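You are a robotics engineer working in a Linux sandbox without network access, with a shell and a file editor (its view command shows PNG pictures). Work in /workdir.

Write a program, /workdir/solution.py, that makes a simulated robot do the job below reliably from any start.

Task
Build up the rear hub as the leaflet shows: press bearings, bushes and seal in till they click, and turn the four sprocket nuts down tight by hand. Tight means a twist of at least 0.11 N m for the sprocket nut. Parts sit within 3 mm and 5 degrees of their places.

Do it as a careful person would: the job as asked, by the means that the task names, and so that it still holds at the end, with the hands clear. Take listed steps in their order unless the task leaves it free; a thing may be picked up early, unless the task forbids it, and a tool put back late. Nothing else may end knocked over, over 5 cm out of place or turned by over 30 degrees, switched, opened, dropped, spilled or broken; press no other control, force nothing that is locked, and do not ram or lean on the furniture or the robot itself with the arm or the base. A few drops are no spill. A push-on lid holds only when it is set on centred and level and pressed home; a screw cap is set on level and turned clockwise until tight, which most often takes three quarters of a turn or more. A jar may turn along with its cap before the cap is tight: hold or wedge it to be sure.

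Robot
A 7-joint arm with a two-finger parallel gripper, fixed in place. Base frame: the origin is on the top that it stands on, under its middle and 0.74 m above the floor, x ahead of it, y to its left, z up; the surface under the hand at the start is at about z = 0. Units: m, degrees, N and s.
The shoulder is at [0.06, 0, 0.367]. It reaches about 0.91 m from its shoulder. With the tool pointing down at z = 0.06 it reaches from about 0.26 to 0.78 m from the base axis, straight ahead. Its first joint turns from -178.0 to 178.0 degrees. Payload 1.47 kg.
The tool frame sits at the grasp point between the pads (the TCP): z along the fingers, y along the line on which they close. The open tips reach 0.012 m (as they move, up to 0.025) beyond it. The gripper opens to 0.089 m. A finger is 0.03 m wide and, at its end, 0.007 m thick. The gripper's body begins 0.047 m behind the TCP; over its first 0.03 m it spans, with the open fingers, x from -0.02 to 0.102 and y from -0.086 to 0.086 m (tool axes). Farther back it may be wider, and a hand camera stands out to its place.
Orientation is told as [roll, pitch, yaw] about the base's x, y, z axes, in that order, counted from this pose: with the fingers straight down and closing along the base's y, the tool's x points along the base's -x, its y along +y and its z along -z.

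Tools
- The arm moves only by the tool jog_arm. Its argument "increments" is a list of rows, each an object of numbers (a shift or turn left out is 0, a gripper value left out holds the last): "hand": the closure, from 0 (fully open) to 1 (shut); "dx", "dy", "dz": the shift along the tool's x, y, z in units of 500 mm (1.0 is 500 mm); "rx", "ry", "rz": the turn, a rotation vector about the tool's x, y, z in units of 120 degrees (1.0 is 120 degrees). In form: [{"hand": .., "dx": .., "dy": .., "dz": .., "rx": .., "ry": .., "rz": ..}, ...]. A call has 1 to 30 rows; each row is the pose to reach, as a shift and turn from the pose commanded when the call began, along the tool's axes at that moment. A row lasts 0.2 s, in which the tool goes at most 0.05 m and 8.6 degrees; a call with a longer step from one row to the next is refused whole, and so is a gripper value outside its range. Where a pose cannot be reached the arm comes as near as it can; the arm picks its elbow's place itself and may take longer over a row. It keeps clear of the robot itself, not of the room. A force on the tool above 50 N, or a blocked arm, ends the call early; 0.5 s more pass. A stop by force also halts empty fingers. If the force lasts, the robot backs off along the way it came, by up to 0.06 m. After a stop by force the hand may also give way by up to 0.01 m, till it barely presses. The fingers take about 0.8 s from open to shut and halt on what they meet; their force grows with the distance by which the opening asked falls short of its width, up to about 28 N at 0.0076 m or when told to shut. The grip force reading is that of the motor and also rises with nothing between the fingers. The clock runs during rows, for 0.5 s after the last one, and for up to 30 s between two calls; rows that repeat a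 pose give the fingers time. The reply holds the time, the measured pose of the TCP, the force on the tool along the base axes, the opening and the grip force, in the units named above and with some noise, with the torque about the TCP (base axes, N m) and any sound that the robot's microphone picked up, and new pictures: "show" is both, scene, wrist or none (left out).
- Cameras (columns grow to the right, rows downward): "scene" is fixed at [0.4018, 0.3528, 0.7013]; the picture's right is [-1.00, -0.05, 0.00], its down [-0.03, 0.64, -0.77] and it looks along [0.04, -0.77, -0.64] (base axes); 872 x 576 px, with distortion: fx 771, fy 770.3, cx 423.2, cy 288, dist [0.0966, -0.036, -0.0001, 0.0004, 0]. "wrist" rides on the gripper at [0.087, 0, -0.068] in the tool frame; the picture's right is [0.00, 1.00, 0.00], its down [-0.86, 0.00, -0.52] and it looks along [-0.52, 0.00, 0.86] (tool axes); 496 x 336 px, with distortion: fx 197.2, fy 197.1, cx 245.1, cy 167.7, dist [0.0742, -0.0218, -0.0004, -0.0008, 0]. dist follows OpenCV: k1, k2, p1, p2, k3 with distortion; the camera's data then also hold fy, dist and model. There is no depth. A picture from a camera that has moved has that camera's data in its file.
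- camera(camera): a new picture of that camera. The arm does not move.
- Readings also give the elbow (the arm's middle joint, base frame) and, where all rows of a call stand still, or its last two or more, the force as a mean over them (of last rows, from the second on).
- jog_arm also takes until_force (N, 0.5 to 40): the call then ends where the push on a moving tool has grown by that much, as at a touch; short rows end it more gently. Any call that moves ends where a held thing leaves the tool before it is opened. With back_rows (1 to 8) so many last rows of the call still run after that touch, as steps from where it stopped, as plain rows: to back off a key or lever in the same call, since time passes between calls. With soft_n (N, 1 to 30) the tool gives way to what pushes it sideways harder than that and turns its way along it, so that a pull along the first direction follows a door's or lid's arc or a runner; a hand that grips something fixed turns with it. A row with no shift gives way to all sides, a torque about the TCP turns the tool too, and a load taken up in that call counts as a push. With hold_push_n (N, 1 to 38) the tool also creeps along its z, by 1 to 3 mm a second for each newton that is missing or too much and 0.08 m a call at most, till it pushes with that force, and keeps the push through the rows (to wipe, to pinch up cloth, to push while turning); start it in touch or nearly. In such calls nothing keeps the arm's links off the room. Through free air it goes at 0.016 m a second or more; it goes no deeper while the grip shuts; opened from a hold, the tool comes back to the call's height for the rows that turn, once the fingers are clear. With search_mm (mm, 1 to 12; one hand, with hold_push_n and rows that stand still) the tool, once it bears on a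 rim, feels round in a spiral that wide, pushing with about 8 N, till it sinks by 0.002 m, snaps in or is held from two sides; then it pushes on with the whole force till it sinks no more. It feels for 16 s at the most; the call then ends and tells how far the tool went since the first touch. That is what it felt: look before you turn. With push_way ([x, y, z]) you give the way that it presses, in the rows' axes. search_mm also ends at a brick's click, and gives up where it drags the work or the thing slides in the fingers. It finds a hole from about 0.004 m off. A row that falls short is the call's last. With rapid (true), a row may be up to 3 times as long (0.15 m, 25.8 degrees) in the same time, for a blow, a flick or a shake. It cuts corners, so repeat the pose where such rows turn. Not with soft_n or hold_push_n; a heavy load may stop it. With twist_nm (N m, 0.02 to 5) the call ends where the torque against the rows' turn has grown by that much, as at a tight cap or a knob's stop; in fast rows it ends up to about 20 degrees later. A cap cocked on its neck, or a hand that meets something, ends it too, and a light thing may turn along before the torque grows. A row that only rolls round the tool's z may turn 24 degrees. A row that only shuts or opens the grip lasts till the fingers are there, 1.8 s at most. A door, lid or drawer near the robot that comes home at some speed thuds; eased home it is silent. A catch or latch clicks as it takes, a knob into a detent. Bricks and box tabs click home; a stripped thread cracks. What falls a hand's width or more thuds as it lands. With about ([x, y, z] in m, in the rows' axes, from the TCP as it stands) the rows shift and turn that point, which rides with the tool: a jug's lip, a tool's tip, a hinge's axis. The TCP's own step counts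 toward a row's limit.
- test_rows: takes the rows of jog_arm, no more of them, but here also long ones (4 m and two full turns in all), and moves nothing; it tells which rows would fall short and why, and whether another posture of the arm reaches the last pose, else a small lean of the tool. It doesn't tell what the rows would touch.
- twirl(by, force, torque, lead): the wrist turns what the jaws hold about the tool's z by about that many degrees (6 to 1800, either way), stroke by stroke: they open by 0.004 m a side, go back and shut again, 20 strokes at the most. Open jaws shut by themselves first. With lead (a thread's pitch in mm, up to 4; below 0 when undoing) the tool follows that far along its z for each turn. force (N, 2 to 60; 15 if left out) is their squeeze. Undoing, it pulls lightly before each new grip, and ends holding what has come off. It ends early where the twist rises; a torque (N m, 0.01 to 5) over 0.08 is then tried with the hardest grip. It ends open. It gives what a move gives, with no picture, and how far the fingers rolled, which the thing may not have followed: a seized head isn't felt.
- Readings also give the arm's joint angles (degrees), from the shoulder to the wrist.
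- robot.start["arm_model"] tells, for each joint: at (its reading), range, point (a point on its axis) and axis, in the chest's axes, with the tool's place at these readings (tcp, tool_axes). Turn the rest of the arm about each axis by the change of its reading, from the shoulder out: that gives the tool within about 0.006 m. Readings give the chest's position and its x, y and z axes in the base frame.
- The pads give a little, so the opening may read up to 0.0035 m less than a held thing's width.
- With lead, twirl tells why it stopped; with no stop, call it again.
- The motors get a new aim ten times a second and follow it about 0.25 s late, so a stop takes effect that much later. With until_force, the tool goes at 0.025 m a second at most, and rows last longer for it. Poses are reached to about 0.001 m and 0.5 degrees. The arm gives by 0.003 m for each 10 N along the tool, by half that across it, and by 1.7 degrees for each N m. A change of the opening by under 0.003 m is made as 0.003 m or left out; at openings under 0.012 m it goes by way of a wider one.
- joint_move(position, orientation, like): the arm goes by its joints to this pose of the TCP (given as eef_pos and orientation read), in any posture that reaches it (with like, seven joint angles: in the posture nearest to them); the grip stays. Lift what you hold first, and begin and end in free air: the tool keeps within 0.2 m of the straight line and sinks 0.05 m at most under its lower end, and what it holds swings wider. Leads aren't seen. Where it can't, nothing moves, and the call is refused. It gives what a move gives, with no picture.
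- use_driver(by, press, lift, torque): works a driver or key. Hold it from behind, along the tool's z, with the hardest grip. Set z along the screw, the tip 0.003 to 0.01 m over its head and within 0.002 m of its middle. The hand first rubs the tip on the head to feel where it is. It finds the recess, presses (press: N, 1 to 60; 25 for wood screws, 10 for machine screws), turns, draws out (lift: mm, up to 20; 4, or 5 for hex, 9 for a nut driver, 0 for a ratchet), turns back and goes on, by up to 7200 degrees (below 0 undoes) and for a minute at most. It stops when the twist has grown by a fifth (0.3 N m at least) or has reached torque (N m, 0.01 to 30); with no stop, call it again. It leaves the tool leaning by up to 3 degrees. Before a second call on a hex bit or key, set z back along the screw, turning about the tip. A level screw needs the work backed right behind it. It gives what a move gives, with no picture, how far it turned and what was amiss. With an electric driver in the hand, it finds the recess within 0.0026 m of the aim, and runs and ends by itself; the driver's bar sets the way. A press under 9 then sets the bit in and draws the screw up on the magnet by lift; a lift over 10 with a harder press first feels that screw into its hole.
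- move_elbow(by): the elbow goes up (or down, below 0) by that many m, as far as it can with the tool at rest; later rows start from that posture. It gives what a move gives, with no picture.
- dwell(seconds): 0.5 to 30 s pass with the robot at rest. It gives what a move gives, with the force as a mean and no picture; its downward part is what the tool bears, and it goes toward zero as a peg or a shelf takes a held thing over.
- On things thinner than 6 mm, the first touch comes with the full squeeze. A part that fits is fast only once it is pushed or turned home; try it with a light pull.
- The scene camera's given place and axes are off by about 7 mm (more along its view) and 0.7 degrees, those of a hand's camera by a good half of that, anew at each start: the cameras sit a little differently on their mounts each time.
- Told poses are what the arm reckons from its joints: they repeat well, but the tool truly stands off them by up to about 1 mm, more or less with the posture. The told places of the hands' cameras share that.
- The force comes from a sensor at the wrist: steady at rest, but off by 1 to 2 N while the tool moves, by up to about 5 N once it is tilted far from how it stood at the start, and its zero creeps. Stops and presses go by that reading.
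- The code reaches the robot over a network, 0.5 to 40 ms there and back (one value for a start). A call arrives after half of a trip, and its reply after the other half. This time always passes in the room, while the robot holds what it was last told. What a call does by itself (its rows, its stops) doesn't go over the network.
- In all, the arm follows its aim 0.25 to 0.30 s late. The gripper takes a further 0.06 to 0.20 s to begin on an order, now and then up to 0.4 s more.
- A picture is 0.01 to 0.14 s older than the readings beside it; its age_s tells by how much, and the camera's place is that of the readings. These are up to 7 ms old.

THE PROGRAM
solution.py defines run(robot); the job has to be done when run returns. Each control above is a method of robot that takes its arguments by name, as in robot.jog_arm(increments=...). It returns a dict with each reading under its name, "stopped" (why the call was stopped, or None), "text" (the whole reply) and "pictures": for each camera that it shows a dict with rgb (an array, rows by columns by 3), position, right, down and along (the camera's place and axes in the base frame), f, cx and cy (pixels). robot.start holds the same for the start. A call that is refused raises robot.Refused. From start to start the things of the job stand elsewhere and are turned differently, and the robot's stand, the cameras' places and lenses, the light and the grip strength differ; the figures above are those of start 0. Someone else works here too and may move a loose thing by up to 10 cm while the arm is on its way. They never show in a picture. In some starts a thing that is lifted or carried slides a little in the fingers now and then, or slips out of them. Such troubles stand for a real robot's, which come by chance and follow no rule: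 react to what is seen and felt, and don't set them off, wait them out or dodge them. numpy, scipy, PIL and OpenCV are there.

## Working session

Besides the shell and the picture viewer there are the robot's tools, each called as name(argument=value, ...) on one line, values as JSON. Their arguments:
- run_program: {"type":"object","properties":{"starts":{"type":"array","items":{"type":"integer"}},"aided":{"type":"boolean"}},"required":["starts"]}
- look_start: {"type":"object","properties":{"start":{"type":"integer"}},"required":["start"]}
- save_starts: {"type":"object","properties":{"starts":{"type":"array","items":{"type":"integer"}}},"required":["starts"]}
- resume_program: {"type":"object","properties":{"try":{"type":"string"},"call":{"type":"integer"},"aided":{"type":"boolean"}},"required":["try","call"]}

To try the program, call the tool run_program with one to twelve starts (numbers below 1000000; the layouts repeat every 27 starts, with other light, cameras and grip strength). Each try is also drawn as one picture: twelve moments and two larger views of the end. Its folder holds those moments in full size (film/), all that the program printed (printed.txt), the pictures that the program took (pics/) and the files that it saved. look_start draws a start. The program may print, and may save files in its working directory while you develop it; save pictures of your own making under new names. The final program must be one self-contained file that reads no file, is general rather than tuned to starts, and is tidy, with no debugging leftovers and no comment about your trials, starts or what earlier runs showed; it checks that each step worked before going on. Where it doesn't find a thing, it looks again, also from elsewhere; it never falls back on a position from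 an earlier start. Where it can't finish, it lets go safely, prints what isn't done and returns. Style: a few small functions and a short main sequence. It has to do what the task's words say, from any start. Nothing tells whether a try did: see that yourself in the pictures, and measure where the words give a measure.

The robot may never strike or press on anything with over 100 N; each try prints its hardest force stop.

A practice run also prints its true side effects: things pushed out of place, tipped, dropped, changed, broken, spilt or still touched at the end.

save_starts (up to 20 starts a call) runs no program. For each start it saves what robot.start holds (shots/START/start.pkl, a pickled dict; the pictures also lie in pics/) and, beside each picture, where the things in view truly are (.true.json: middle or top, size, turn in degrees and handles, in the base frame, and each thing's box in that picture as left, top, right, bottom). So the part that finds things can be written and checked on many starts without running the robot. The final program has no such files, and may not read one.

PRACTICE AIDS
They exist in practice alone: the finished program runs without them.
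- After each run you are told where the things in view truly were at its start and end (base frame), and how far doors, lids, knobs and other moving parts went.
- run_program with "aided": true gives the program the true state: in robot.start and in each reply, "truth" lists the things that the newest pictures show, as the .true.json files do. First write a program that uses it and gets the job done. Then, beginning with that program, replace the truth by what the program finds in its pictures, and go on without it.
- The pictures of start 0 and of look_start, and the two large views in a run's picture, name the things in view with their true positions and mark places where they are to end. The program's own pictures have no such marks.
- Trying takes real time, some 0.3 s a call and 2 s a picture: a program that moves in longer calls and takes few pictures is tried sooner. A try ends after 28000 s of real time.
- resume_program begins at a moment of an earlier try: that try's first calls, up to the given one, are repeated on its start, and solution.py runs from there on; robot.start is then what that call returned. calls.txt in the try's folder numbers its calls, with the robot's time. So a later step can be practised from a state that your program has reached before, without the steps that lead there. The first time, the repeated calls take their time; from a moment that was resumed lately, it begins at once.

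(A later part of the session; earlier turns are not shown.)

```bash
cd /workdir; wc -l src/*; cat src/00_head.py src/05_debug.py src/10_geometry.py src/20_view.py
```

```text
   52 src/00_head.py
   23 src/05_debug.py
   97 src/10_geometry.py
  191 src/20_view.py
  301 src/25_parts.py
   32 src/28_hand.py
   89 src/30_bench.py
  190 src/35_arm.py
  128 src/40_plan.py
  141 src/45_eyes.py
  400 src/50_skills.py
   52 src/60_main.py
 1696 total
"""Builds up the rear hub in the order of the leaflet.

The scene camera finds the parts board; the wrist camera, calibrated on the
hub, finds every part just before it is taken. Parts that lie, lean or stand
out of upright reach are first stood on a free spot of the board. Lengths are
in metres, angles in degrees, places in the base frame.
"""
from collections import Counter, namedtuple
from contextlib import suppress
from functools import partial
from itertools import chain, islice, product

import cv2
import numpy as np
from scipy.ndimage import map_coordinates
from scipy.optimize import least_squares, linear_sum_assignment
from scipy.spatial.transform import Rotation

X, Y, Z = np.eye(3)
MM = 0.001

BOARD_HALF = np.array([0.3198, 0.1598])
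BOARD_TOP = 0.018

# A small part is a ring: its sizes, its look, the radii of the edges on its face, and the depth of a good grip.
Kind = namedtuple('Kind', 'name radius bore height look edges hold')
TUBE = Kind('spacer tube', 0.011, 0.0087, 0.050, 'black', (0.0087, 0.011), 0.012)
ORANGE = Kind('orange bearing', 0.020, 0.0086, 0.012, 'orange', (0.0086, 0.0112, 0.0173), 0.0085)
BUSH = Kind('drive bush', 0.0123, 0.0073, 0.020, 'black', (0.0053, 0.0073, 0.0123), 0.010)
BLUE = Kind('blue bearing', 0.0235, 0.010, 0.014, 'blue', (0.010, 0.0127, 0.0203), 0.010)
SEAL = Kind('dust seal', 0.0235, 0.014, 0.008, 'brown', (0.0137, 0.0235), 0.005)
NUT = Kind('sprocket nut', 0.0092, 0.0051, 0.011, 'steel', (0.0051,), 0.0055)
COLLAR = Kind('axle collar', 0.014, 0.0086, 0.024, 'steel', (0.0086, 0.014), 0.010)
KINDS = TUBE, ORANGE, BUSH, BLUE, SEAL, NUT, COLLAR

POCKET_CIRCLE = 0.043
STUD_CIRCLE = 0.052
CARRIER_RISE = 0.061      # from the board to its place on the hub
BORE_TOP, HUB_TOP, BOSS_TOP, STUD_TOP = 0.081, 0.093, 0.120, 0.128
BUSH_TOP, CARRIER_TOP, BLUE_TOP, SPROCKET_TOP, COLLAR_TOP = 0.095, 0.109, 0.112, 0.115, 0.136
FRONT_ROW, BACK_ROW = -0.13, 0.06
GOOD_MATCH = 0.45


class Trouble(Exception):
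    """A step that cannot be finished."""


class Lost(Trouble):
    """A thing is not where it was, or has left the fingers: worth another try."""


np.set_printoptions(precision=4, suppress=True, linewidth=200)  # DEBUG
CLOCK = [None]  # DEBUG
def log(*words): print('%6.1f' % (CLOCK[0].reply['time'] if CLOCK[0] else 0), *[round(float(w), 4) if isinstance(w, float) else w for w in words], file=open('log.txt', 'a'))  # DEBUG
def brief(part): return part and '%s %s tilt %.0f to %.0f score %.2f' % (part.kind.name, part.centre, np.degrees(np.arccos(np.clip(part.axis[2], -1, 1))), bearing(part.axis), part.score)  # DEBUG
def said(reply): return ' | '.join(l.replace('stopped in row', 'stop').replace('the force on the tool changed by as much as was asked', 'force').replace('the tool went since the first touch', 'went').split('; the commanded')[0][:200] for l in reply['text'].split('\n') if not l.startswith(('joints allow', 'stops so far', 'mean force')) and l.split(':')[0] not in ('moment', 'time', 'eef_pos', 'orientation', 'width', 'finger_force', 'joint angles', 'elbow', 'chest position', 'chest axes'))  # DEBUG
import pickle, copy  # DEBUG
QUICK, FIRST, RESUME, TRIAL, SAG = False, 0, None, None, 0.0005  # DEBUG
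class Counted:  # DEBUG
    def __init__(s, r): s.r, s.n, s.start, s.Refused = r, 0, r.start, r.Refused  # DEBUG
    def __getattr__(s, name): s.n += 1; return getattr(s.r, name)  # DEBUG
def checkpoint(eyes, index, name): log('==', index, name, 'call', eyes.arm.robot.n); pickle.dump((eyes.mount, eyes.bench.board.pose, [(p.name, p.frame.pose, p.outline, p.bulk) for p in eyes.bench.pieces], [(KINDS.index(p.kind), *p[1:]) for p in eyes.bench.parts]), open('state%d.pkl' % index, 'wb'))  # DEBUG
def resumed(eyes):  # DEBUG
    if not RESUME: return False  # DEBUG
    b = eyes.bench; eyes.mount, board, pieces, parts = pickle.load(open('/workdir/runs/%s/state%d.pkl' % (RESUME, FIRST), 'rb')); b.lay_out(Frame(*board)); b.pieces = []  # DEBUG
    for name, pose, outline, bulk in pieces: p = getattr(b, name); p.frame, p.outline, p.bulk = Frame(*pose), outline, bulk; b.pieces.append(p)  # DEBUG
    b.parts = [Part(KINDS[p[0]], *p[1:]) for p in parts]; return True  # DEBUG
TRUTH = [[]]  # DEBUG
def true_near(point, name=''):  # DEBUG
    T = [t for t in TRUTH[0] if name in t['name']]  # DEBUG
    if not T or point is None: return ''  # DEBUG
    t = min(T, key=lambda t: np.linalg.norm(np.array(t['centre']) - point)); return '[true %s off %s tilt %s yaw %s]' % (t['name'][-6:], ((point - np.array(t['centre'])) * 1e3).round(1), t['tilt'], t['yaw'])  # DEBUG
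SHOTS = [0]  # DEBUG
def keep(pic, arm): SHOTS[0] += 1; pickle.dump(dict(pic, p=arm.pose.p, R=arm.pose.R, width=arm.width, time=arm.reply['time'], truth=TRUTH[0], load=arm.load), open('shots.pkl', 'ab'))  # DEBUG
# ---------------------------------------------------------------- geometry

def unit(v):
    return v / np.linalg.norm(v, axis=-1, keepdims=True)


def turn(axis, angle):
    return Rotation.from_rotvec(np.multiply(axis, angle), degrees=True).as_matrix()


def heading(angle):
    a = np.radians(angle)
    return np.stack([np.cos(a), np.sin(a), 0 * a], -1)


def bearing(v):
    return np.degrees(np.arctan2(v[1], v[0]))


def wrap(angle, period=360):
    return (angle + period / 2) % period - period / 2


def at_height(p, z):
    return np.array([p[0], p[1], z])


def gap(p, q):
    """Distance on the level."""
    return np.linalg.norm(np.asarray(p)[..., :2] - np.asarray(q)[..., :2], axis=-1)


def grid(*axes):
    return np.stack(np.meshgrid(*axes, indexing='ij'), -1).reshape(-1, len(axes))


def steps(reach, step):
    return np.arange(-round(reach / step), round(reach / step) + 1) * step


class Frame:
    """A place on the table with a turn about the vertical."""

    def __init__(self, x, y, yaw):
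        self.pose, self.origin, self.yaw = np.array([x, y, yaw]), np.array([x, y, 0.0]), yaw
        self.axes = turn(Z, yaw)

    def world(self, local):
        return np.asarray(local) @ self.axes.T + self.origin

    def local(self, world):
        return (np.asarray(world) - self.origin) @ self.axes

    def relate(self, pose):
        return Pose(self.local(pose.p), self.axes.T @ pose.R)

    def carry(self, pose):
        return Pose(self.world(pose.p), self.axes @ pose.R)


def off_board(board, points):
    """Level distance from the board's outline, below 0 over the board."""
    return (np.abs(board.local(points)[..., :2]) - BOARD_HALF).max(-1)


def floor_under(board, points):
    return np.where(off_board(board, points) < 0, BOARD_TOP, 0.0)


# An outline is an array of points on edges, with a second array a little further along them.

def circles(*specs):
    """Level circles, each given as (radius, z) or, four times round, as (radius, z, pitch radius)."""
    rings = []
    for radius, z, *pitch in specs:
        angles = np.linspace(0, 360, int(12 + 900 * radius), endpoint=False)
        ring = radius * heading(np.stack([angles, angles + 1])) + z * Z
        rings += [ring + pitch[0] * heading(45 + 90 * i) for i in range(4)] if pitch else [ring]
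    return np.concatenate(rings, 1)


def board_outline():
    corners = np.c_[BOARD_HALF * [[1, 1], [-1, 1], [-1, -1], [1, -1]], [BOARD_TOP] * 4]
    share = np.linspace(0.02, 0.98, 40)[:, None] + np.array([0, 0.002])[:, None, None]
    return np.concatenate([a + share * (b - a) for a, b in zip(corners, np.roll(corners, -1, 0))], 1)


BOARD_OUTLINE = board_outline()
HUB_OUTLINE = circles((0.0261, 0.093), (0.0212, 0.093), (0.0629, 0.0912), (0.0598, 0.0912),
                      (0.0168, 0.093, POCKET_CIRCLE), (0.0135, 0.093, POCKET_CIRCLE))
CARRIER_OUTLINE = circles((0.064, 0.047), (0.029, 0.057), (0.0239, 0.057), (0.004, 0.067, STUD_CIRCLE))
SPROCKET_OUTLINE = circles((0.0297, 0.038), (0.0053, 0.038, STUD_CIRCLE))
MOUNTED_OUTLINE = CARRIER_OUTLINE + CARRIER_RISE * Z
WHEEL_OUTLINE = circles((0.0295, SPROCKET_TOP), (0.0237, BOSS_TOP), (0.0137, BOSS_TOP),
                        (0.004, STUD_TOP, STUD_CIRCLE), (0.0053, SPROCKET_TOP, STUD_CIRCLE))


# ---------------------------------------------------------------- pictures

def sample(image, pixels, order=1):
    """The picture's values at pixels given as column + i * row; 0 outside it."""
    return map_coordinates(image, [pixels.imag, pixels.real], order=order, prefilter=False)


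class View:
    """A picture and the camera that took it."""

    def __init__(self, picture, mount=np.zeros(6)):
        self.rgb = np.asarray(picture['rgb'], np.float32)
        self.lens = np.array([[picture['f'], 0, picture['cx']],
                              [0, picture.get('fy', picture['f']), picture['cy']], [0, 0, 1]])
        self.dist = np.array(picture.get('dist', np.zeros(5)), float)
        axes = np.c_[picture['right'], picture['down'], picture['along']]
        self.told = np.array(picture['position']), Rotation.from_matrix(axes).as_matrix()
        self.remount(mount)
        self.tone = np.sqrt(self.rgb + 4)
        smooth = cv2.GaussianBlur(self.tone, (0, 0), 0.6)
        slope = np.gradient(smooth, axis=1) + 1j * np.gradient(smooth, axis=0)
        self.edges = (slope ** 2).sum(2) / ((np.abs(slope) ** 2).sum(2) + 0.35 ** 2)
        self.shown = np.ones(self.edges.shape)

    def blank(self, mask):
        """Leaves out the pixels that the hand covers."""
        self.edges[mask] = self.shown[mask] = 0

    def remount(self, mount):
        """Corrects the told place by a shift (mm) and a turn in the camera's axes."""
        place, axes = self.told
        self.place, self.axes = place + axes @ mount[:3] * MM, axes @ turn(mount[3:], 1)

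    def project(self, points):
        p = (points - self.place) @ self.axes
        ray = (p[..., 0] + 1j * p[..., 1]) / np.maximum(p[..., 2], 0.01)
        square = np.minimum(ray.real ** 2 + ray.imag ** 2, 3)
        ray = ray * (1 + square * (self.dist[0] + square * self.dist[1]))
        (fx, _, cx), (_, fy, cy) = self.lens[:2]
        return cx + fx * ray.real + 1j * (cy + fy * ray.imag)

    def colours(self, points):
        pixels = self.project(points)
        return np.stack([sample(self.rgb[..., c], pixels) for c in range(3)], -1)

    def edge_match(self, pixels, along):
        """How well the picture's edges run through these pixels in these directions, -1 to 1."""
        return -(sample(self.edges, pixels) * np.conj(along) / (along + 1e-9)).real

    def nearest_edges(self, outline, reach):
        """The strongest edge within reach (pixels) of each point: its pixel, the normal, and if found."""
        pixels, ahead = self.project(outline)
        normal = 1j * (ahead - pixels) / np.abs(ahead - pixels + 1e-9)
        offsets = steps(reach + 0.75, 0.25)
        across = pixels[:, None] + normal[:, None] * offsets
        profile = np.stack([sample(self.tone[..., c], across, 3) for c in range(3)], -1)
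        contrast = np.linalg.norm(profile[:, 4:] - profile[:, :-4], axis=2)
        peak = contrast.argmax(1)
        inner = np.clip(peak, 1, contrast.shape[1] - 2)
        a, b, c = (contrast[np.arange(len(peak)), inner + i] for i in (-1, 0, 1))
        shift = offsets[inner + 2] + 0.125 * (a - c) / (a - 2 * b + c - 1e-9)
        clear = sample(self.shown, across).min(1) > 0.99
        return pixels + shift * normal, normal, (peak == inner) & (b > 0.25) & clear


def outline_match(views, outline, poses):
    """The mean edge match of an outline for each pose (x, y, yaw)."""
    scores = np.zeros(len(poses))
    for yaw in np.unique(poses[:, 2]):
        chosen = np.flatnonzero(poses[:, 2] == yaw)
        for batch in np.array_split(chosen, len(chosen) // 1000 + 1):
            points = (outline @ turn(Z, yaw).T)[:, None] + (poses[batch] * [1, 1, 0])[:, None]
            for view in views:
                pixels, ahead = view.project(points)
                scores[batch] += view.edge_match(pixels, ahead - pixels).mean(1) / len(views)
    return scores


def edge_errors(views, outline, frames, reach):
    """Finds the edges near each view's own frame; gives their misfit as a function of a common pose."""
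    seen = [view.nearest_edges(frame.world(outline), reach) for view, frame in zip(views, frames)]

    def errors(pose):
        points = Frame(*pose).world(outline[0])
        return np.concatenate([((view.project(points) - edge) * np.conj(normal)).real[found]
                               for view, (edge, normal, found) in zip(views, seen)])
    return errors


def best_fit(errors, first, scale):
    """Robust least squares, held lightly to the first guess."""
    x = np.zeros(len(first))
    for loss in ('soft_l1', 'cauchy'):
        x = least_squares(lambda x: np.r_[errors(first + x * scale), 0.02 * x], x,
                          loss=loss, f_scale=0.4, ftol=1e-5).x
    return first + x * scale


def snap(views, outline, frame):
    for reach in (2.5, 1.5, 1.2):
        frame = Frame(*best_fit(edge_errors(views, outline, [frame] * len(views), reach), frame.pose, [MM, MM, 1]))
    return frame


def find_outline(views, outline, centre, reach, yaws=steps(45, 5)[1:]):
    """Searches round a centre for a thing with fourfold symmetry; gives the match and its frame."""
    spots = grid(steps(reach, 0.002), steps(reach, 0.002), [0]) + at_height(centre, 0)
    round_middle = np.abs(gap(outline[0], Z) - gap(outline[1], Z)) < 1e-9
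    spots = spots[np.argsort(-outline_match(views, outline[:, round_middle][:, ::2], spots))[:40]]
    poses = np.concatenate([spots + [0, 0, yaw] for yaw in yaws])
    frame = snap(views, outline, Frame(*poses[outline_match(views, outline, poses).argmax()]))
    seen = np.mean([sample(view.shown, view.project(frame.world(outline[0]))) for view in views])
    return outline_match(views, outline, frame.pose[None])[0] / max(seen, 0.5), frame


def find_hub_roughly(view, centre):
    """Finds the hub before the camera is calibrated; gives the match, its frame and a first mount."""
    trials = []
    for shift in steps(15, 5):
        mount = np.r_[Z * shift, 0, 0, 0]
        view.remount(mount)
        trials.append((*find_outline([view], HUB_OUTLINE, centre, 0.11), mount))
    return max(trials, key=lambda trial: trial[0])


def fit_board(views, board):
    """Refines the board's frame by its edges in the wrist camera's views."""
    for reach_x, reach_y, step in ((0, 0.04, 0.002), (0.08, 0.002, 0.002), (0.004, 0.004, 0.001)):
        spots = board.world(grid(steps(reach_x, step), steps(reach_y, step), [0]))
        yaws = board.yaw + (steps(3, 0.5) if reach_y > 0.01 else steps(0.25, 0.25))
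        poses = np.concatenate([spots + [0, 0, yaw] for yaw in yaws])
        board = Frame(*poses[outline_match(views, BOARD_OUTLINE, poses).argmax()])
    return snap(views, BOARD_OUTLINE, board)


def calibrate(hub_views, board_views, hub, board, mount):
    """Fits the hub's and the board's frames and the wrist camera's mount to all views at once."""
    views = hub_views + board_views

    def errors(x):
        for view in views:
            view.remount(x[6:])
        return np.concatenate([term(pose) for term, pose in zip(terms, (x[:3], x[3:6]))])

    for view in views:
        view.remount(mount)
    hubs = [find_outline([view], HUB_OUTLINE, hub.origin, 0.016, hub.yaw + steps(3, 3))[1] for view in hub_views]
    for stage, reach in enumerate((2, 1.5, 4, 3, 2, 1.2)):
        terms = [edge_errors(hub_views, HUB_OUTLINE, hubs, min(reach, 2))]
        if stage >= 2:
            board = fit_board(views, board) if stage == 2 else board
            terms.append(edge_errors(views, BOARD_OUTLINE, [board] * len(views), reach))
        x = best_fit(errors, np.r_[hub.pose, board.pose, mount], [MM, MM, 1] * 2 + [1] * 6)
        errors(x)
        hub, board, mount = Frame(*x[:3]), Frame(*x[3:6]), x[6:]
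        hubs = [hub] * len(hub_views)
    return hub, board, mount


def tint(rgb):
    """Redness and blueness, which do not change with the amount of light."""
    return np.log((rgb[..., ::2] + 4) / (rgb[..., 1:2] + 4))


def find_board(view):
    """The board in the scene picture, with x toward the carrier and y toward the leaflet."""
    tints = tint(view.rgb).reshape(-1, 2)
    table = np.median(tints[tints[:, 0] < np.percentile(tints[:, 0], 5) + 0.08], 0)

    def wood_and_table(points):
        red, blue = np.moveaxis(tint(view.colours(points)) - table, -1, 0)
        return (red > 0.2) & (np.abs(red - blue - 0.41) < 0.12), np.hypot(red, blue) < 0.12

    cell, axis = 0.005, steps(1.1, 0.005)
    spots = grid(axis, axis, [BOARD_TOP]).reshape(len(axis), len(axis), 3)
    masks = np.float32(wood_and_table(spots))
    size = tuple(int(n) for n in 2 * BOARD_HALF[::-1] // cell // 2 * 2 + 1)
    fits = []
    for yaw in range(0, 180, 2):
        spin = cv2.getRotationMatrix2D((len(axis) // 2,) * 2, -yaw, 1)
        wood, green = (cv2.warpAffine(mask, spin, mask.shape) for mask in masks)
        score = cv2.blur(wood - green, size) * (cv2.blur(green, (size[0] + 12, size[1] + 12))
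                                                - cv2.blur(green, size)).clip(0)
        best = np.unravel_index(score.argmax(), score.shape)
        fits.append((score.max(), *(turn(Z, yaw) @ spots[best])[:2], yaw))
    score, x, y, yaw = max(fits)
    back_row = grid(steps(0.28, 0.01), steps(0.04, 0.01) + 0.06, [0.05])
    either_way = Frame(x, y, yaw), Frame(x, y, yaw + 180)
    return min(either_way, key=lambda b: wood_and_table(b.world(back_row))[0].mean()) if score > 0.04 else None
```

```bash
cd /workdir; cat src/25_parts.py src/28_hand.py src/30_bench.py
```

```text
# ---------------------------------------------------------------- finding the small parts

# The axis points to the part's top. Its two ends look alike, so the clue keeps what is known of that way.
Part = namedtuple('Part', 'kind centre axis score clue', defaults=[Z])

# Tints of the coloured parts, taken relative to the board's wood.
WOOD_TINT = np.array([0.11, -0.22])
TINTS = {'grey': (-0.1, 0.19), 'orange': (0.49, -0.24), 'blue': (-0.58, 0.71), 'brown': (0.55, 0.02)}
TABLE_TINT = np.array([-0.31, 0.07])


def stands(part):
    return abs(part.axis[2]) > 0.999


def with_top(part, clue):
    """The part, taking the end that points more this way as its top."""
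    return part._replace(axis=part.axis * np.copysign(1, part.axis @ (clue + 0.1 * Z)), clue=clue)


def tumbled_top(board, part):
    """Where a part's top points, by how far it has tumbled on after falling off the board."""
    spot = board.local(part.centre)
    beyond = spot - np.clip(spot, [*-BOARD_HALF, -1], [*BOARD_HALF, 1])
    lengths = beyond / (part.kind.radius + part.kind.height / 2)
    far = np.linalg.norm(lengths)
    return Z * np.sign(1.3 + lengths[1]) + board.axes @ lengths / max(far, 0.1) * np.sign(1.8 - far)


def is_alike(part, other):
    return np.linalg.norm(part.centre - other.centre) < 0.004 and abs(part.axis @ other.axis) > 0.98


def ramp(value, low, high):
    return np.clip((value - low) / (high - low), 0, 1)


def blur(image, sigma):
    return cv2.GaussianBlur(np.float32(image), (0, 0), sigma)


def grown(mask, pixels):
    return cv2.dilate(np.uint8(mask), np.ones((2 * pixels + 1,) * 2, np.uint8)) > 0


def hull_mask(view, points):
    """The pixels that the convex hull of these points covers."""
    mask = np.zeros(view.rgb.shape[:2], np.uint8)
    points = points[(points - view.place) @ view.axes[:, 2] > 0.02]
    if len(points) > 2:
        pixels = view.project(points)
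        cv2.fillConvexPoly(mask, cv2.convexHull(np.int32(np.c_[pixels.real, pixels.imag].round())), 1)
    return mask > 0


def covered(view, shapes, margin=2):
    return grown(np.any([hull_mask(view, points) for points in shapes], 0), margin)


def ground_points(view, z):
    """Where each pixel's ray meets the level z."""
    rows, columns = view.rgb.shape[:2]
    pixels = grid(np.arange(rows), np.arange(columns))[:, None, ::-1].astype(np.float32)
    rays = np.c_[cv2.undistortPoints(pixels, view.lens, view.dist)[:, 0], np.ones(len(pixels))] @ view.axes.T
    return (view.place + rays * (view.place[2] - z) / np.maximum(-rays[:, 2:], 0.05)).reshape(rows, columns, 3)


def on_bench(board, spots, sure):
    """Which spots lie within the hull of those that surely show the board or the table."""
    cells = np.int32(board.local(spots)[..., :2] / MM + 600).clip(0, 1199)
    plan = np.zeros((1200, 1200), np.uint8)
    if sure.any():
        cv2.fillConvexPoly(plan, cv2.convexHull(cells[sure]), 1)
    return plan[cells[..., 1], cells[..., 0]] > 0


def usual_light(light, mask):
    """The brightness of the masked surface round each pixel."""
    overall = np.median(light[mask]) if mask.any() else 130
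    return (cv2.blur(light * mask, (61, 61)) + 0.02 * overall) / (cv2.blur(np.float32(mask), (61, 61)) + 0.02)


def look_maps(view, board, hidden):
    """For each look of part, how much each pixel speaks for it (1) or against it (-1)."""
    low = ground_points(view, 0)
    top = off_board(board, ground_points(view, BOARD_TOP)) < 0
    wooden = top | (off_board(board, low) < 0)
    rgb = blur(view.rgb, 0.6)
    tints, light = tint(rgb), rgb.mean(2)
    tints -= np.median(tints[top & ~hidden], 0) if (top & ~hidden).sum() > 500 else WOOD_TINT
    green = (np.linalg.norm(tints - TABLE_TINT, axis=2) < 0.08) & ~hidden & (off_board(board, low) < 0.2)
    bench = ~grown(~on_bench(board, low, ~grown(~green, 1) | wooden), 1)

    near_wood = blur(wooden, 2)
    greenness = np.clip(tints @ TABLE_TINT / (TABLE_TINT @ TABLE_TINT),
                        ramp(near_wood, 0.4, 0), ramp(near_wood, 1, 0.6))
    oddness = np.linalg.norm(tints - greenness[..., None] * TABLE_TINT, axis=2)
    plain = (oddness < 0.05) & bench & ~hidden
    to_wood = light / usual_light(light, plain & top)
    to_ground = np.where(wooden, to_wood, light / usual_light(light, plain & ~wooden))
    odd = ramp(oddness, 0.04, 0.12)
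    away = {look: np.linalg.norm(tints - tone, axis=2) for look, tone in TINTS.items()}
    nearest = np.min(list(away.values()), 0)
    like = {look: ramp(d, 0.4, 0.25) * ramp(d - nearest, 0.08, 0) for look, d in away.items()}
    grey = odd * like.pop('grey')
    shaded = np.where(top, 0.42, 0.25) * ramp(to_ground, 0.85, 0.6)
    maps = {look: np.maximum(share, 0.5 * grey) for look, share in like.items()}
    maps['steel'] = np.maximum(grey, shaded) * (0.75 + 0.25 * ramp(to_wood, 0.3, 0.45))
    maps['black'] = np.maximum(np.maximum(grey, shaded), top * ramp(to_wood, 0.55, 0.35)) * ramp(to_wood, 0.8, 0.5)
    maps = {look: np.float32((2 * share - 1) * bench) for look, share in maps.items()}
    maps['black'] += ~bench * (0.3 - 1.3 * ramp(to_wood, 0.45, 0.75))
    return maps


def rims(kind, centres, axes, eye):
    """As seen from the eye: the outline of a ring at each of these poses, and its near face's two edges."""
    to_eye = eye - centres
    height = (to_eye * axes).sum(1, keepdims=True)
    side = to_eye - height * axes + 1e-9
    up, front = np.where(height < 0, -axes, axes), unit(side)
    half = np.arccos(np.minimum(kind.radius / np.linalg.norm(side, axis=1, keepdims=True), 1))
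    face_shows = np.abs(height) > kind.height / 2

    def arc(start, end, count, radius, level):
        angles = (start + (end - start) * np.linspace(0, 1, count))[..., None]
        return ((centres + level * kind.height * up)[:, None]
                + radius * (np.cos(angles) * front[:, None] + np.sin(angles) * np.cross(up, front)[:, None]))

    far = arc(-half, half, 11, kind.radius, -0.5)
    near = arc(half, np.where(face_shows, 2 * np.pi - half, -half), 15, kind.radius, 0.5)
    share = np.linspace(0.2, 1, 5)[:, None]
    outline = np.concatenate([far, far[:, -1:] + share[:-1] * (near[:, :1] - far[:, -1:]),
                              near, near[:, -1:] + share * (far[:, :1] - near[:, -1:])], 1)
    return outline, arc(-half, half, 9, kind.radius, 0.5), arc(0 * half, 2 * np.pi, 15, kind.bore, 0.5), face_shows[:, 0]


def clipped_by_board(board, points, eye):
    """Moves the points that the board hides to its edge; also tells which those are."""
    through = board.local(eye + (points - eye) * (eye[2] - BOARD_TOP) / (eye[2] - points[..., 2:]))
    beyond = np.abs(through[..., :2]) - BOARD_HALF
    hidden = (points[..., 2] < BOARD_TOP - MM) & (beyond.max(-1) < 0)
    through[..., :2] -= np.sign(through[..., :2]) * beyond * (beyond == beyond.max(-1, keepdims=True))
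    return np.where(hidden[..., None], board.world(through), points), hidden


class Evidence:
    """What one wrist picture tells of small parts."""

    def __init__(self, view, board, hidden):
        self.view, self.board = view, board
        self.maps, self.known = look_maps(view, board, hidden), np.ones(hidden.shape, np.float32)
        self.forget(hidden)

    def forget(self, mask):
        """Takes pixels that something else explains out of the account."""
        self.known[mask] = 0
        self.maps = {look: image * self.known for look, image in self.maps.items()}
        self.sums = {look: image.cumsum(1) - image / 2 for look, image in self.maps.items()}

    def within(self, look, loops):
        """The sum of a look's map within each closed loop of pixels, by Green's theorem."""
        last = self.known.shape[1] - 1
        middle, rise = (loops[:, 1:] + loops[:, :-1]) / 2, np.diff(loops.imag)
        rim, axis = (sample(self.sums[look], np.clip(column, 0, last) + 1j * middle.imag)
                     for column in (middle.real, middle.real.mean(1, keepdims=True)))
        return ((rim - axis) * rise).sum(1) * np.sign((middle.real * rise).sum(1))

    def along(self, lines, weight=1):
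        """The length of each line of pixels that runs on edges."""
        middle, step = (lines[:, 1:] + lines[:, :-1]) / 2, np.diff(lines)
        return (self.view.edge_match(middle, step) * np.abs(step) * sample(self.known, middle) * weight).sum(1)

    def support(self, kind, centres, axes):
        """How much of the picture (square mm) a part at each of these poses explains."""
        view = self.view
        outline, face, bore, face_shows = rims(kind, centres, axes, view.place)
        outline, hidden = clipped_by_board(self.board, outline, view.place)
        outline, face, bore = view.project(outline), view.project(face), view.project(bore)
        pixel = np.maximum((centres - view.place) @ view.axes[:, 2], 0.05) / view.lens[0, 0] / MM
        area = self.within(kind.look, outline) - face_shows * np.minimum(self.within(kind.look, bore), 0)
        length = self.along(outline, ~hidden[:, 1:]) + face_shows * (self.along(face) + 1.5 * self.along(bore))
        return area * pixel ** 2 + 2 * length * pixel

    def outline(self, part):
        return rims(part.kind, part.centre[None], part.axis[None], self.view.place)[0][0]

    def surroundings(self, part):
        """How much the pixels just outside a part look like it, -1 to 1."""
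        outline = self.outline(part)
        return sample(self.maps[part.kind.look], self.view.project(outline + 0.005 * unit(outline - part.centre))).mean()

    def sight(self, centres):
        """How well this picture shows these spots, 0 to 1."""
        pixels = self.view.project(centres[:, None] + 0.012 * heading(np.arange(0, 360, 45)))
        return sample(self.known, pixels).mean(1) * ramp(np.linalg.norm(centres - self.view.place, axis=1), 0.45, 0.15)


def resting(kind, poses):
    """Centres and axes of a part at rest; a pose is x, y, the floor's z, and the bearing and tilt of its axis."""
    tilt = np.radians(poses[:, 4:])
    axes = np.sin(tilt) * heading(poses[:, 3]) + np.cos(tilt) * Z
    return poses[:, :3] + Z * (kind.radius * np.abs(np.sin(tilt)) + kind.height / 2 * np.abs(np.cos(tilt))), axes


def pose_scores(evidence, weights, kind, poses):
    """The pictures' support for each pose, less what speaks against the part resting so."""
    board = evidence[0].board
    centres, axes = resting(kind, poses)
    support = sum(w * e.support(kind, centres, axes) for e, w in zip(evidence, weights))
    level = heading(poses[:, 3] + 90)
    ring = heading(np.arange(0, 360, 15)) * kind.radius
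    ring = ring[:, :1] * level[:, None] + ring[:, 1:2] * np.cross(axes, level)[:, None]
    body = np.concatenate([(centres + share * kind.height * axes)[:, None] + ring for share in (-0.5, 0, 0.5)], 1)
    clear = np.maximum(off_board(board, body), body[..., 2] - BOARD_TOP).min(1) / MM
    overhang = (poses[:, 2] > 0) * off_board(board, centres) / MM
    leaning = poses[:, 4] % 90 != 0
    wrong = np.maximum([-clear - 1, overhang - 1, leaning * (clear - 2)], 0)
    return support - 15 * (wrong ** 2).sum(0) - 40 * leaning


def climb(score, pose, stride):
    """Pattern search for the best pose near this one."""
    moves = grid(*[[0, -1, 1] if s else [0] for s in stride]) * stride
    for _ in range(30):
        scores = score(pose + moves)
        pose = pose + moves[scores.argmax()]
        if scores.argmax() == 0:
            moves = moves / 2
            if moves[:, 0].max() < 0.2 * MM:
                break
    return scores.max(), pose


def postures(board, spot):
    """The ways a part may rest near a spot: floor, bearings, tilt, and the search's strides in these two."""
    edge = off_board(board, spot)
    floors = [z for z, there in ((0, edge > -0.025), (BOARD_TOP, edge < 0.025)) if there]
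    ways = [(z, [0], 0, [0, 0]) for z in floors] + [(z, range(0, 180, 20), 90, [10, 0]) for z in floors]
    return ways + [(0, range(0, 360, 45), 37, [14, 8])] * int(abs(edge - 0.01) < 0.035)


def fit_part(evidence, kinds, spot):
    """The kind and pose that best explain what the pictures show round a spot; None if nothing does."""
    sights = np.array([e.sight(spot[None])[0] for e in evidence])
    best = [i for i in np.argsort(-sights)[:4] if sights[i] > 0.15 * sights.max()]
    if not best:
        return None
    evidence, weights = [evidence[i] for i in best], sights[best] / sights[best].sum()
    ray = spot - evidence[0].view.place
    seeds = []
    for kind, (floor, bearings, tilt, stride) in product(kinds, postures(evidence[0].board, spot)):
        height = resting(kind, np.array([[0, 0, floor, 0, tilt]]))[0][0, 2]
        x, y, _ = spot + ray * (height - spot[2]) / ray[2]
        shifts = steps(0.8, 0.27) * max(kind.radius, kind.height / 2)
        poses = grid(x + shifts, y + shifts, [floor], bearings, [tilt])
        score = partial(pose_scores, evidence, weights, kind)
        scores = score(poses)
        seeds.append((scores.max(), kind, score, poses[scores.argmax()], [2 * MM, 2 * MM, 0, *stride]))
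    fits = [(*climb(*seed[2:]), seed[1]) for seed in sorted(seeds, key=lambda seed: -seed[0])[:5]]
    score, pose, kind = max(fits, key=lambda fit: fit[0])
    centres, axes = resting(kind, pose[None])
    part = Part(kind, centres[0], axes[0], score / (4 * kind.radius ** 2 / MM ** 2))
    alone = sum(w * e.surroundings(part) for e, w in zip(evidence, weights)) < 0.1
    return part if alone and part.score > 0.24 else None


def centred(part, view):
    """A standing part with its centre set by the edges on its top face."""
    top = part.centre[2] + part.kind.height / 2
    spots = grid(steps(0.002, 0.0002), steps(0.002, 0.0002), [0]) + at_height(part.centre, 0)
    match = outline_match([view], circles(*[(radius, top) for radius in part.kind.edges]), spots)
    return part._replace(centre=at_height(spots[match.argmax()], part.centre[2])) if match.max() > 0.4 else part


def likely_spots(evidence, look, spots):
    """The spots where the pictures agree on a blob of this look, the clearest first."""
    sights = np.array([e.sight(spots) for e in evidence])
    blobs = np.array([sample(blur(np.maximum(e.maps[look], 0), 3.5), e.view.project(spots)) for e in evidence])
    strength = (blobs * sights).sum(0) / (sights.sum(0) + 0.1)
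    peaks = []
    while strength.max() > 0.13 and len(peaks) < 25:
        peaks.append(spots[strength.argmax()])
        strength[gap(spots, peaks[-1]) < 0.016] = 0
    return peaks


def find_parts(evidence, spots):
    """All small parts that the pictures show among these spots."""
    spots = spots + np.outer(floor_under(evidence[0].board, spots) + 0.011, Z)
    parts = []
    for looks in (['blue'], ['orange'], ['brown'], ['black', 'steel']):
        for spot in likely_spots(evidence, looks[-1], spots):
            if all(gap(spot, part.centre) > part.kind.radius + 0.005 for part in parts):
                part = fit_part(evidence, [kind for kind in KINDS if kind.look in looks], spot)
                if part and all(gap(part.centre, other.centre) > other.kind.radius for other in parts):
                    parts.append(part)
                    for e in evidence:
                        e.forget(covered(e.view, [e.outline(part)], 1))
    return parts


# ---------------------------------------------------------------- the hand's shape

OPEN = 0.0888
CAMERA = np.array([0.087, 0, -0.068])
SIGHT = np.array([-0.517, 0, 0.856])


def tip_reach(width):
    """How far the fingertips stand out beyond the TCP at this opening."""
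    return np.sqrt(0.055 ** 2 - (width / 2 - 0.0089) ** 2) - 0.030


def finger_shape(width):
    """Points on the two fingers and their links, in the tool's frame."""
    points = [(x * half, width / 2 + y * thick, tip_reach(width) - back)
              for back, half, thick in ((0, 0.015, 0.007), (0.008, 0.015, 0.007), (0.016, 0.015, 0.008),
                                        (0.026, 0.015, 0.010), (0.036, 0.016, 0.018), (0.046, 0.017, 0.029),
                                        (0.055, 0.017, 0.042), (0.07, 0.017, 0.042))
              for x in (-1, -0.5, 0, 0.5, 1) for y in (0, 0.5, 1)]
    return np.array([points, np.multiply(points, [1, -1, 1])])


def block(half_x, half_y, backs, x=0.0):
    return grid(x + np.linspace(-half_x, half_x, 4), np.linspace(-half_y, half_y, 5), -np.array(backs))


BODY_SHAPE = np.concatenate([block(0.02, 0.038, [0.047]), block(0.03, 0.045, [0.077, 0.1]),
                             block(0.038, 0.045, [0.125, 0.15, 0.18, 0.21]), block(0.045, 0.05, [0.24, 0.28, 0.31]),
                             block(0.016, 0.016, [0.057, 0.097], x=0.088),
                             block(0.011, 0.018, [0.085, 0.106, 0.128], x=-0.049)])


# ---------------------------------------------------------------- what stands where

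Drum = namedtuple('Drum', 'centre axis radius height')

STAND_LOW, STAND_HIGH = np.array([-0.14, -0.12, 0.06]), np.array([0.14, 0.22, 0.10])
SHOULDER = np.array([0.06, 0, 0])


def drum(centre, radius, low, high):
    return Drum(at_height(centre, (low + high) / 2), Z, radius, high - low)


def drum_of(part):
    return Drum(part.centre, part.axis, part.kind.radius, part.kind.height)


def drum_points(d):
    """Points on a drum's two rims."""
    across = unit(np.cross(d.axis, [0.6, 0.8, 0.1]))
    ring = d.radius * heading(np.arange(0, 360, 12))[:, :2] @ [across, np.cross(d.axis, across)]
    return np.concatenate([d.centre + end * d.height * d.axis + ring for end in (-0.5, 0.5)])


def outward(point):
    """The bearing of a point from the arm's first joint."""
    return bearing(point - SHOULDER)


PEDESTAL, COLUMN = drum(0 * Z, 0.115, 0, 0.06), drum(SHOULDER, 0.075, 0.1, 0.38)


class Piece:
    """A large thing on the board: its frame, its edges, and its bulk as (radius, top) of stacked drums."""

    def __init__(self, name, board, usual_spot, outline, bulk):
        self.name, self.outline, self.bulk = name, outline, bulk
        self.frame = Frame(*board.world([*usual_spot, 0])[:2], board.yaw)

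    @property
    def top(self):
        return at_height(self.frame.origin, self.outline[0, :, 2].max())

    def drums(self):
        return [drum(self.frame.origin, radius, BOARD_TOP, top) for radius, top in self.bulk]


class Bench:
    """The board, the hub and the loose parts, as last seen."""

    def __init__(self, board):
        self.lay_out(board)

    def lay_out(self, board):
        """Takes the large things to be at their usual spots on this board, until they are seen."""
        self.board, self.parts = board, []
        self.hub = Piece('hub', board, [0, 0.07], HUB_OUTLINE, [(0.079, 0.074), (0.064, 0.096)])
        self.carrier = Piece('carrier', board, [0.22, 0.075], CARRIER_OUTLINE, [(0.065, 0.048), (0.057, 0.068)])
        self.sprocket = Piece('sprocket', board, [-0.215, 0.05], SPROCKET_OUTLINE, [(0.077, 0.039)])
        self.battens = Piece('battens', board, [-0.215, 0.05], None, [(0.082, 0.030)])
        self.pieces = [self.hub, self.carrier, self.sprocket, self.battens]

    def drums(self, but=None):
        return ([d for piece in self.pieces if piece is not but for d in piece.drums()]
                + [drum_of(part) for part in self.parts if part is not but] + [PEDESTAL, COLUMN])

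    def forget(self, thing):
        self.parts = [part for part in self.parts if part is not thing]
        self.pieces = [piece for piece in self.pieces if piece is not thing]

    def clearance(self, points, but=None):
        """The distance from each point to the nearest thing, leaving one out."""
        centres, axes, radii, heights = (np.array(column) for column in zip(*self.drums(but)))
        offsets = points[:, None] - centres
        along = np.einsum('pdi,di->pd', offsets, axes)
        across = np.sqrt(np.maximum(np.einsum('pdi,pdi->pd', offsets, offsets) - along ** 2, 0))
        u, v, z = self.board.local(points).T
        return np.min([np.maximum(across - radii, np.abs(along) - heights / 2).min(1), z + MM,
                       np.maximum(off_board(self.board, points), z + MM - BOARD_TOP),
                       np.maximum(STAND_LOW - points, points - STAND_HIGH).max(1),
                       np.max([0.87 * (0.175 + 0.55 * z - v), z - 0.3, np.abs(u) - 0.27], 0)], 0)

    def free_spots(self):
        """Spots on the board within easy reach, the roomiest first."""
        spots = self.board.world(grid(steps(0.27, 0.015), steps(0.045, 0.015) - 0.06, [BOARD_TOP]))
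        room = np.min([gap(spots, d.centre) - d.radius - 0.5 * d.height for d in self.drums()], 0)
        return spots[np.argsort(np.maximum(np.abs(gap(spots, SHOULDER) - 0.48), 0.1) - np.minimum(room, 0.05)
                                + 0.1 * np.abs(self.board.local(spots)[:, 1] + 0.07))]
```

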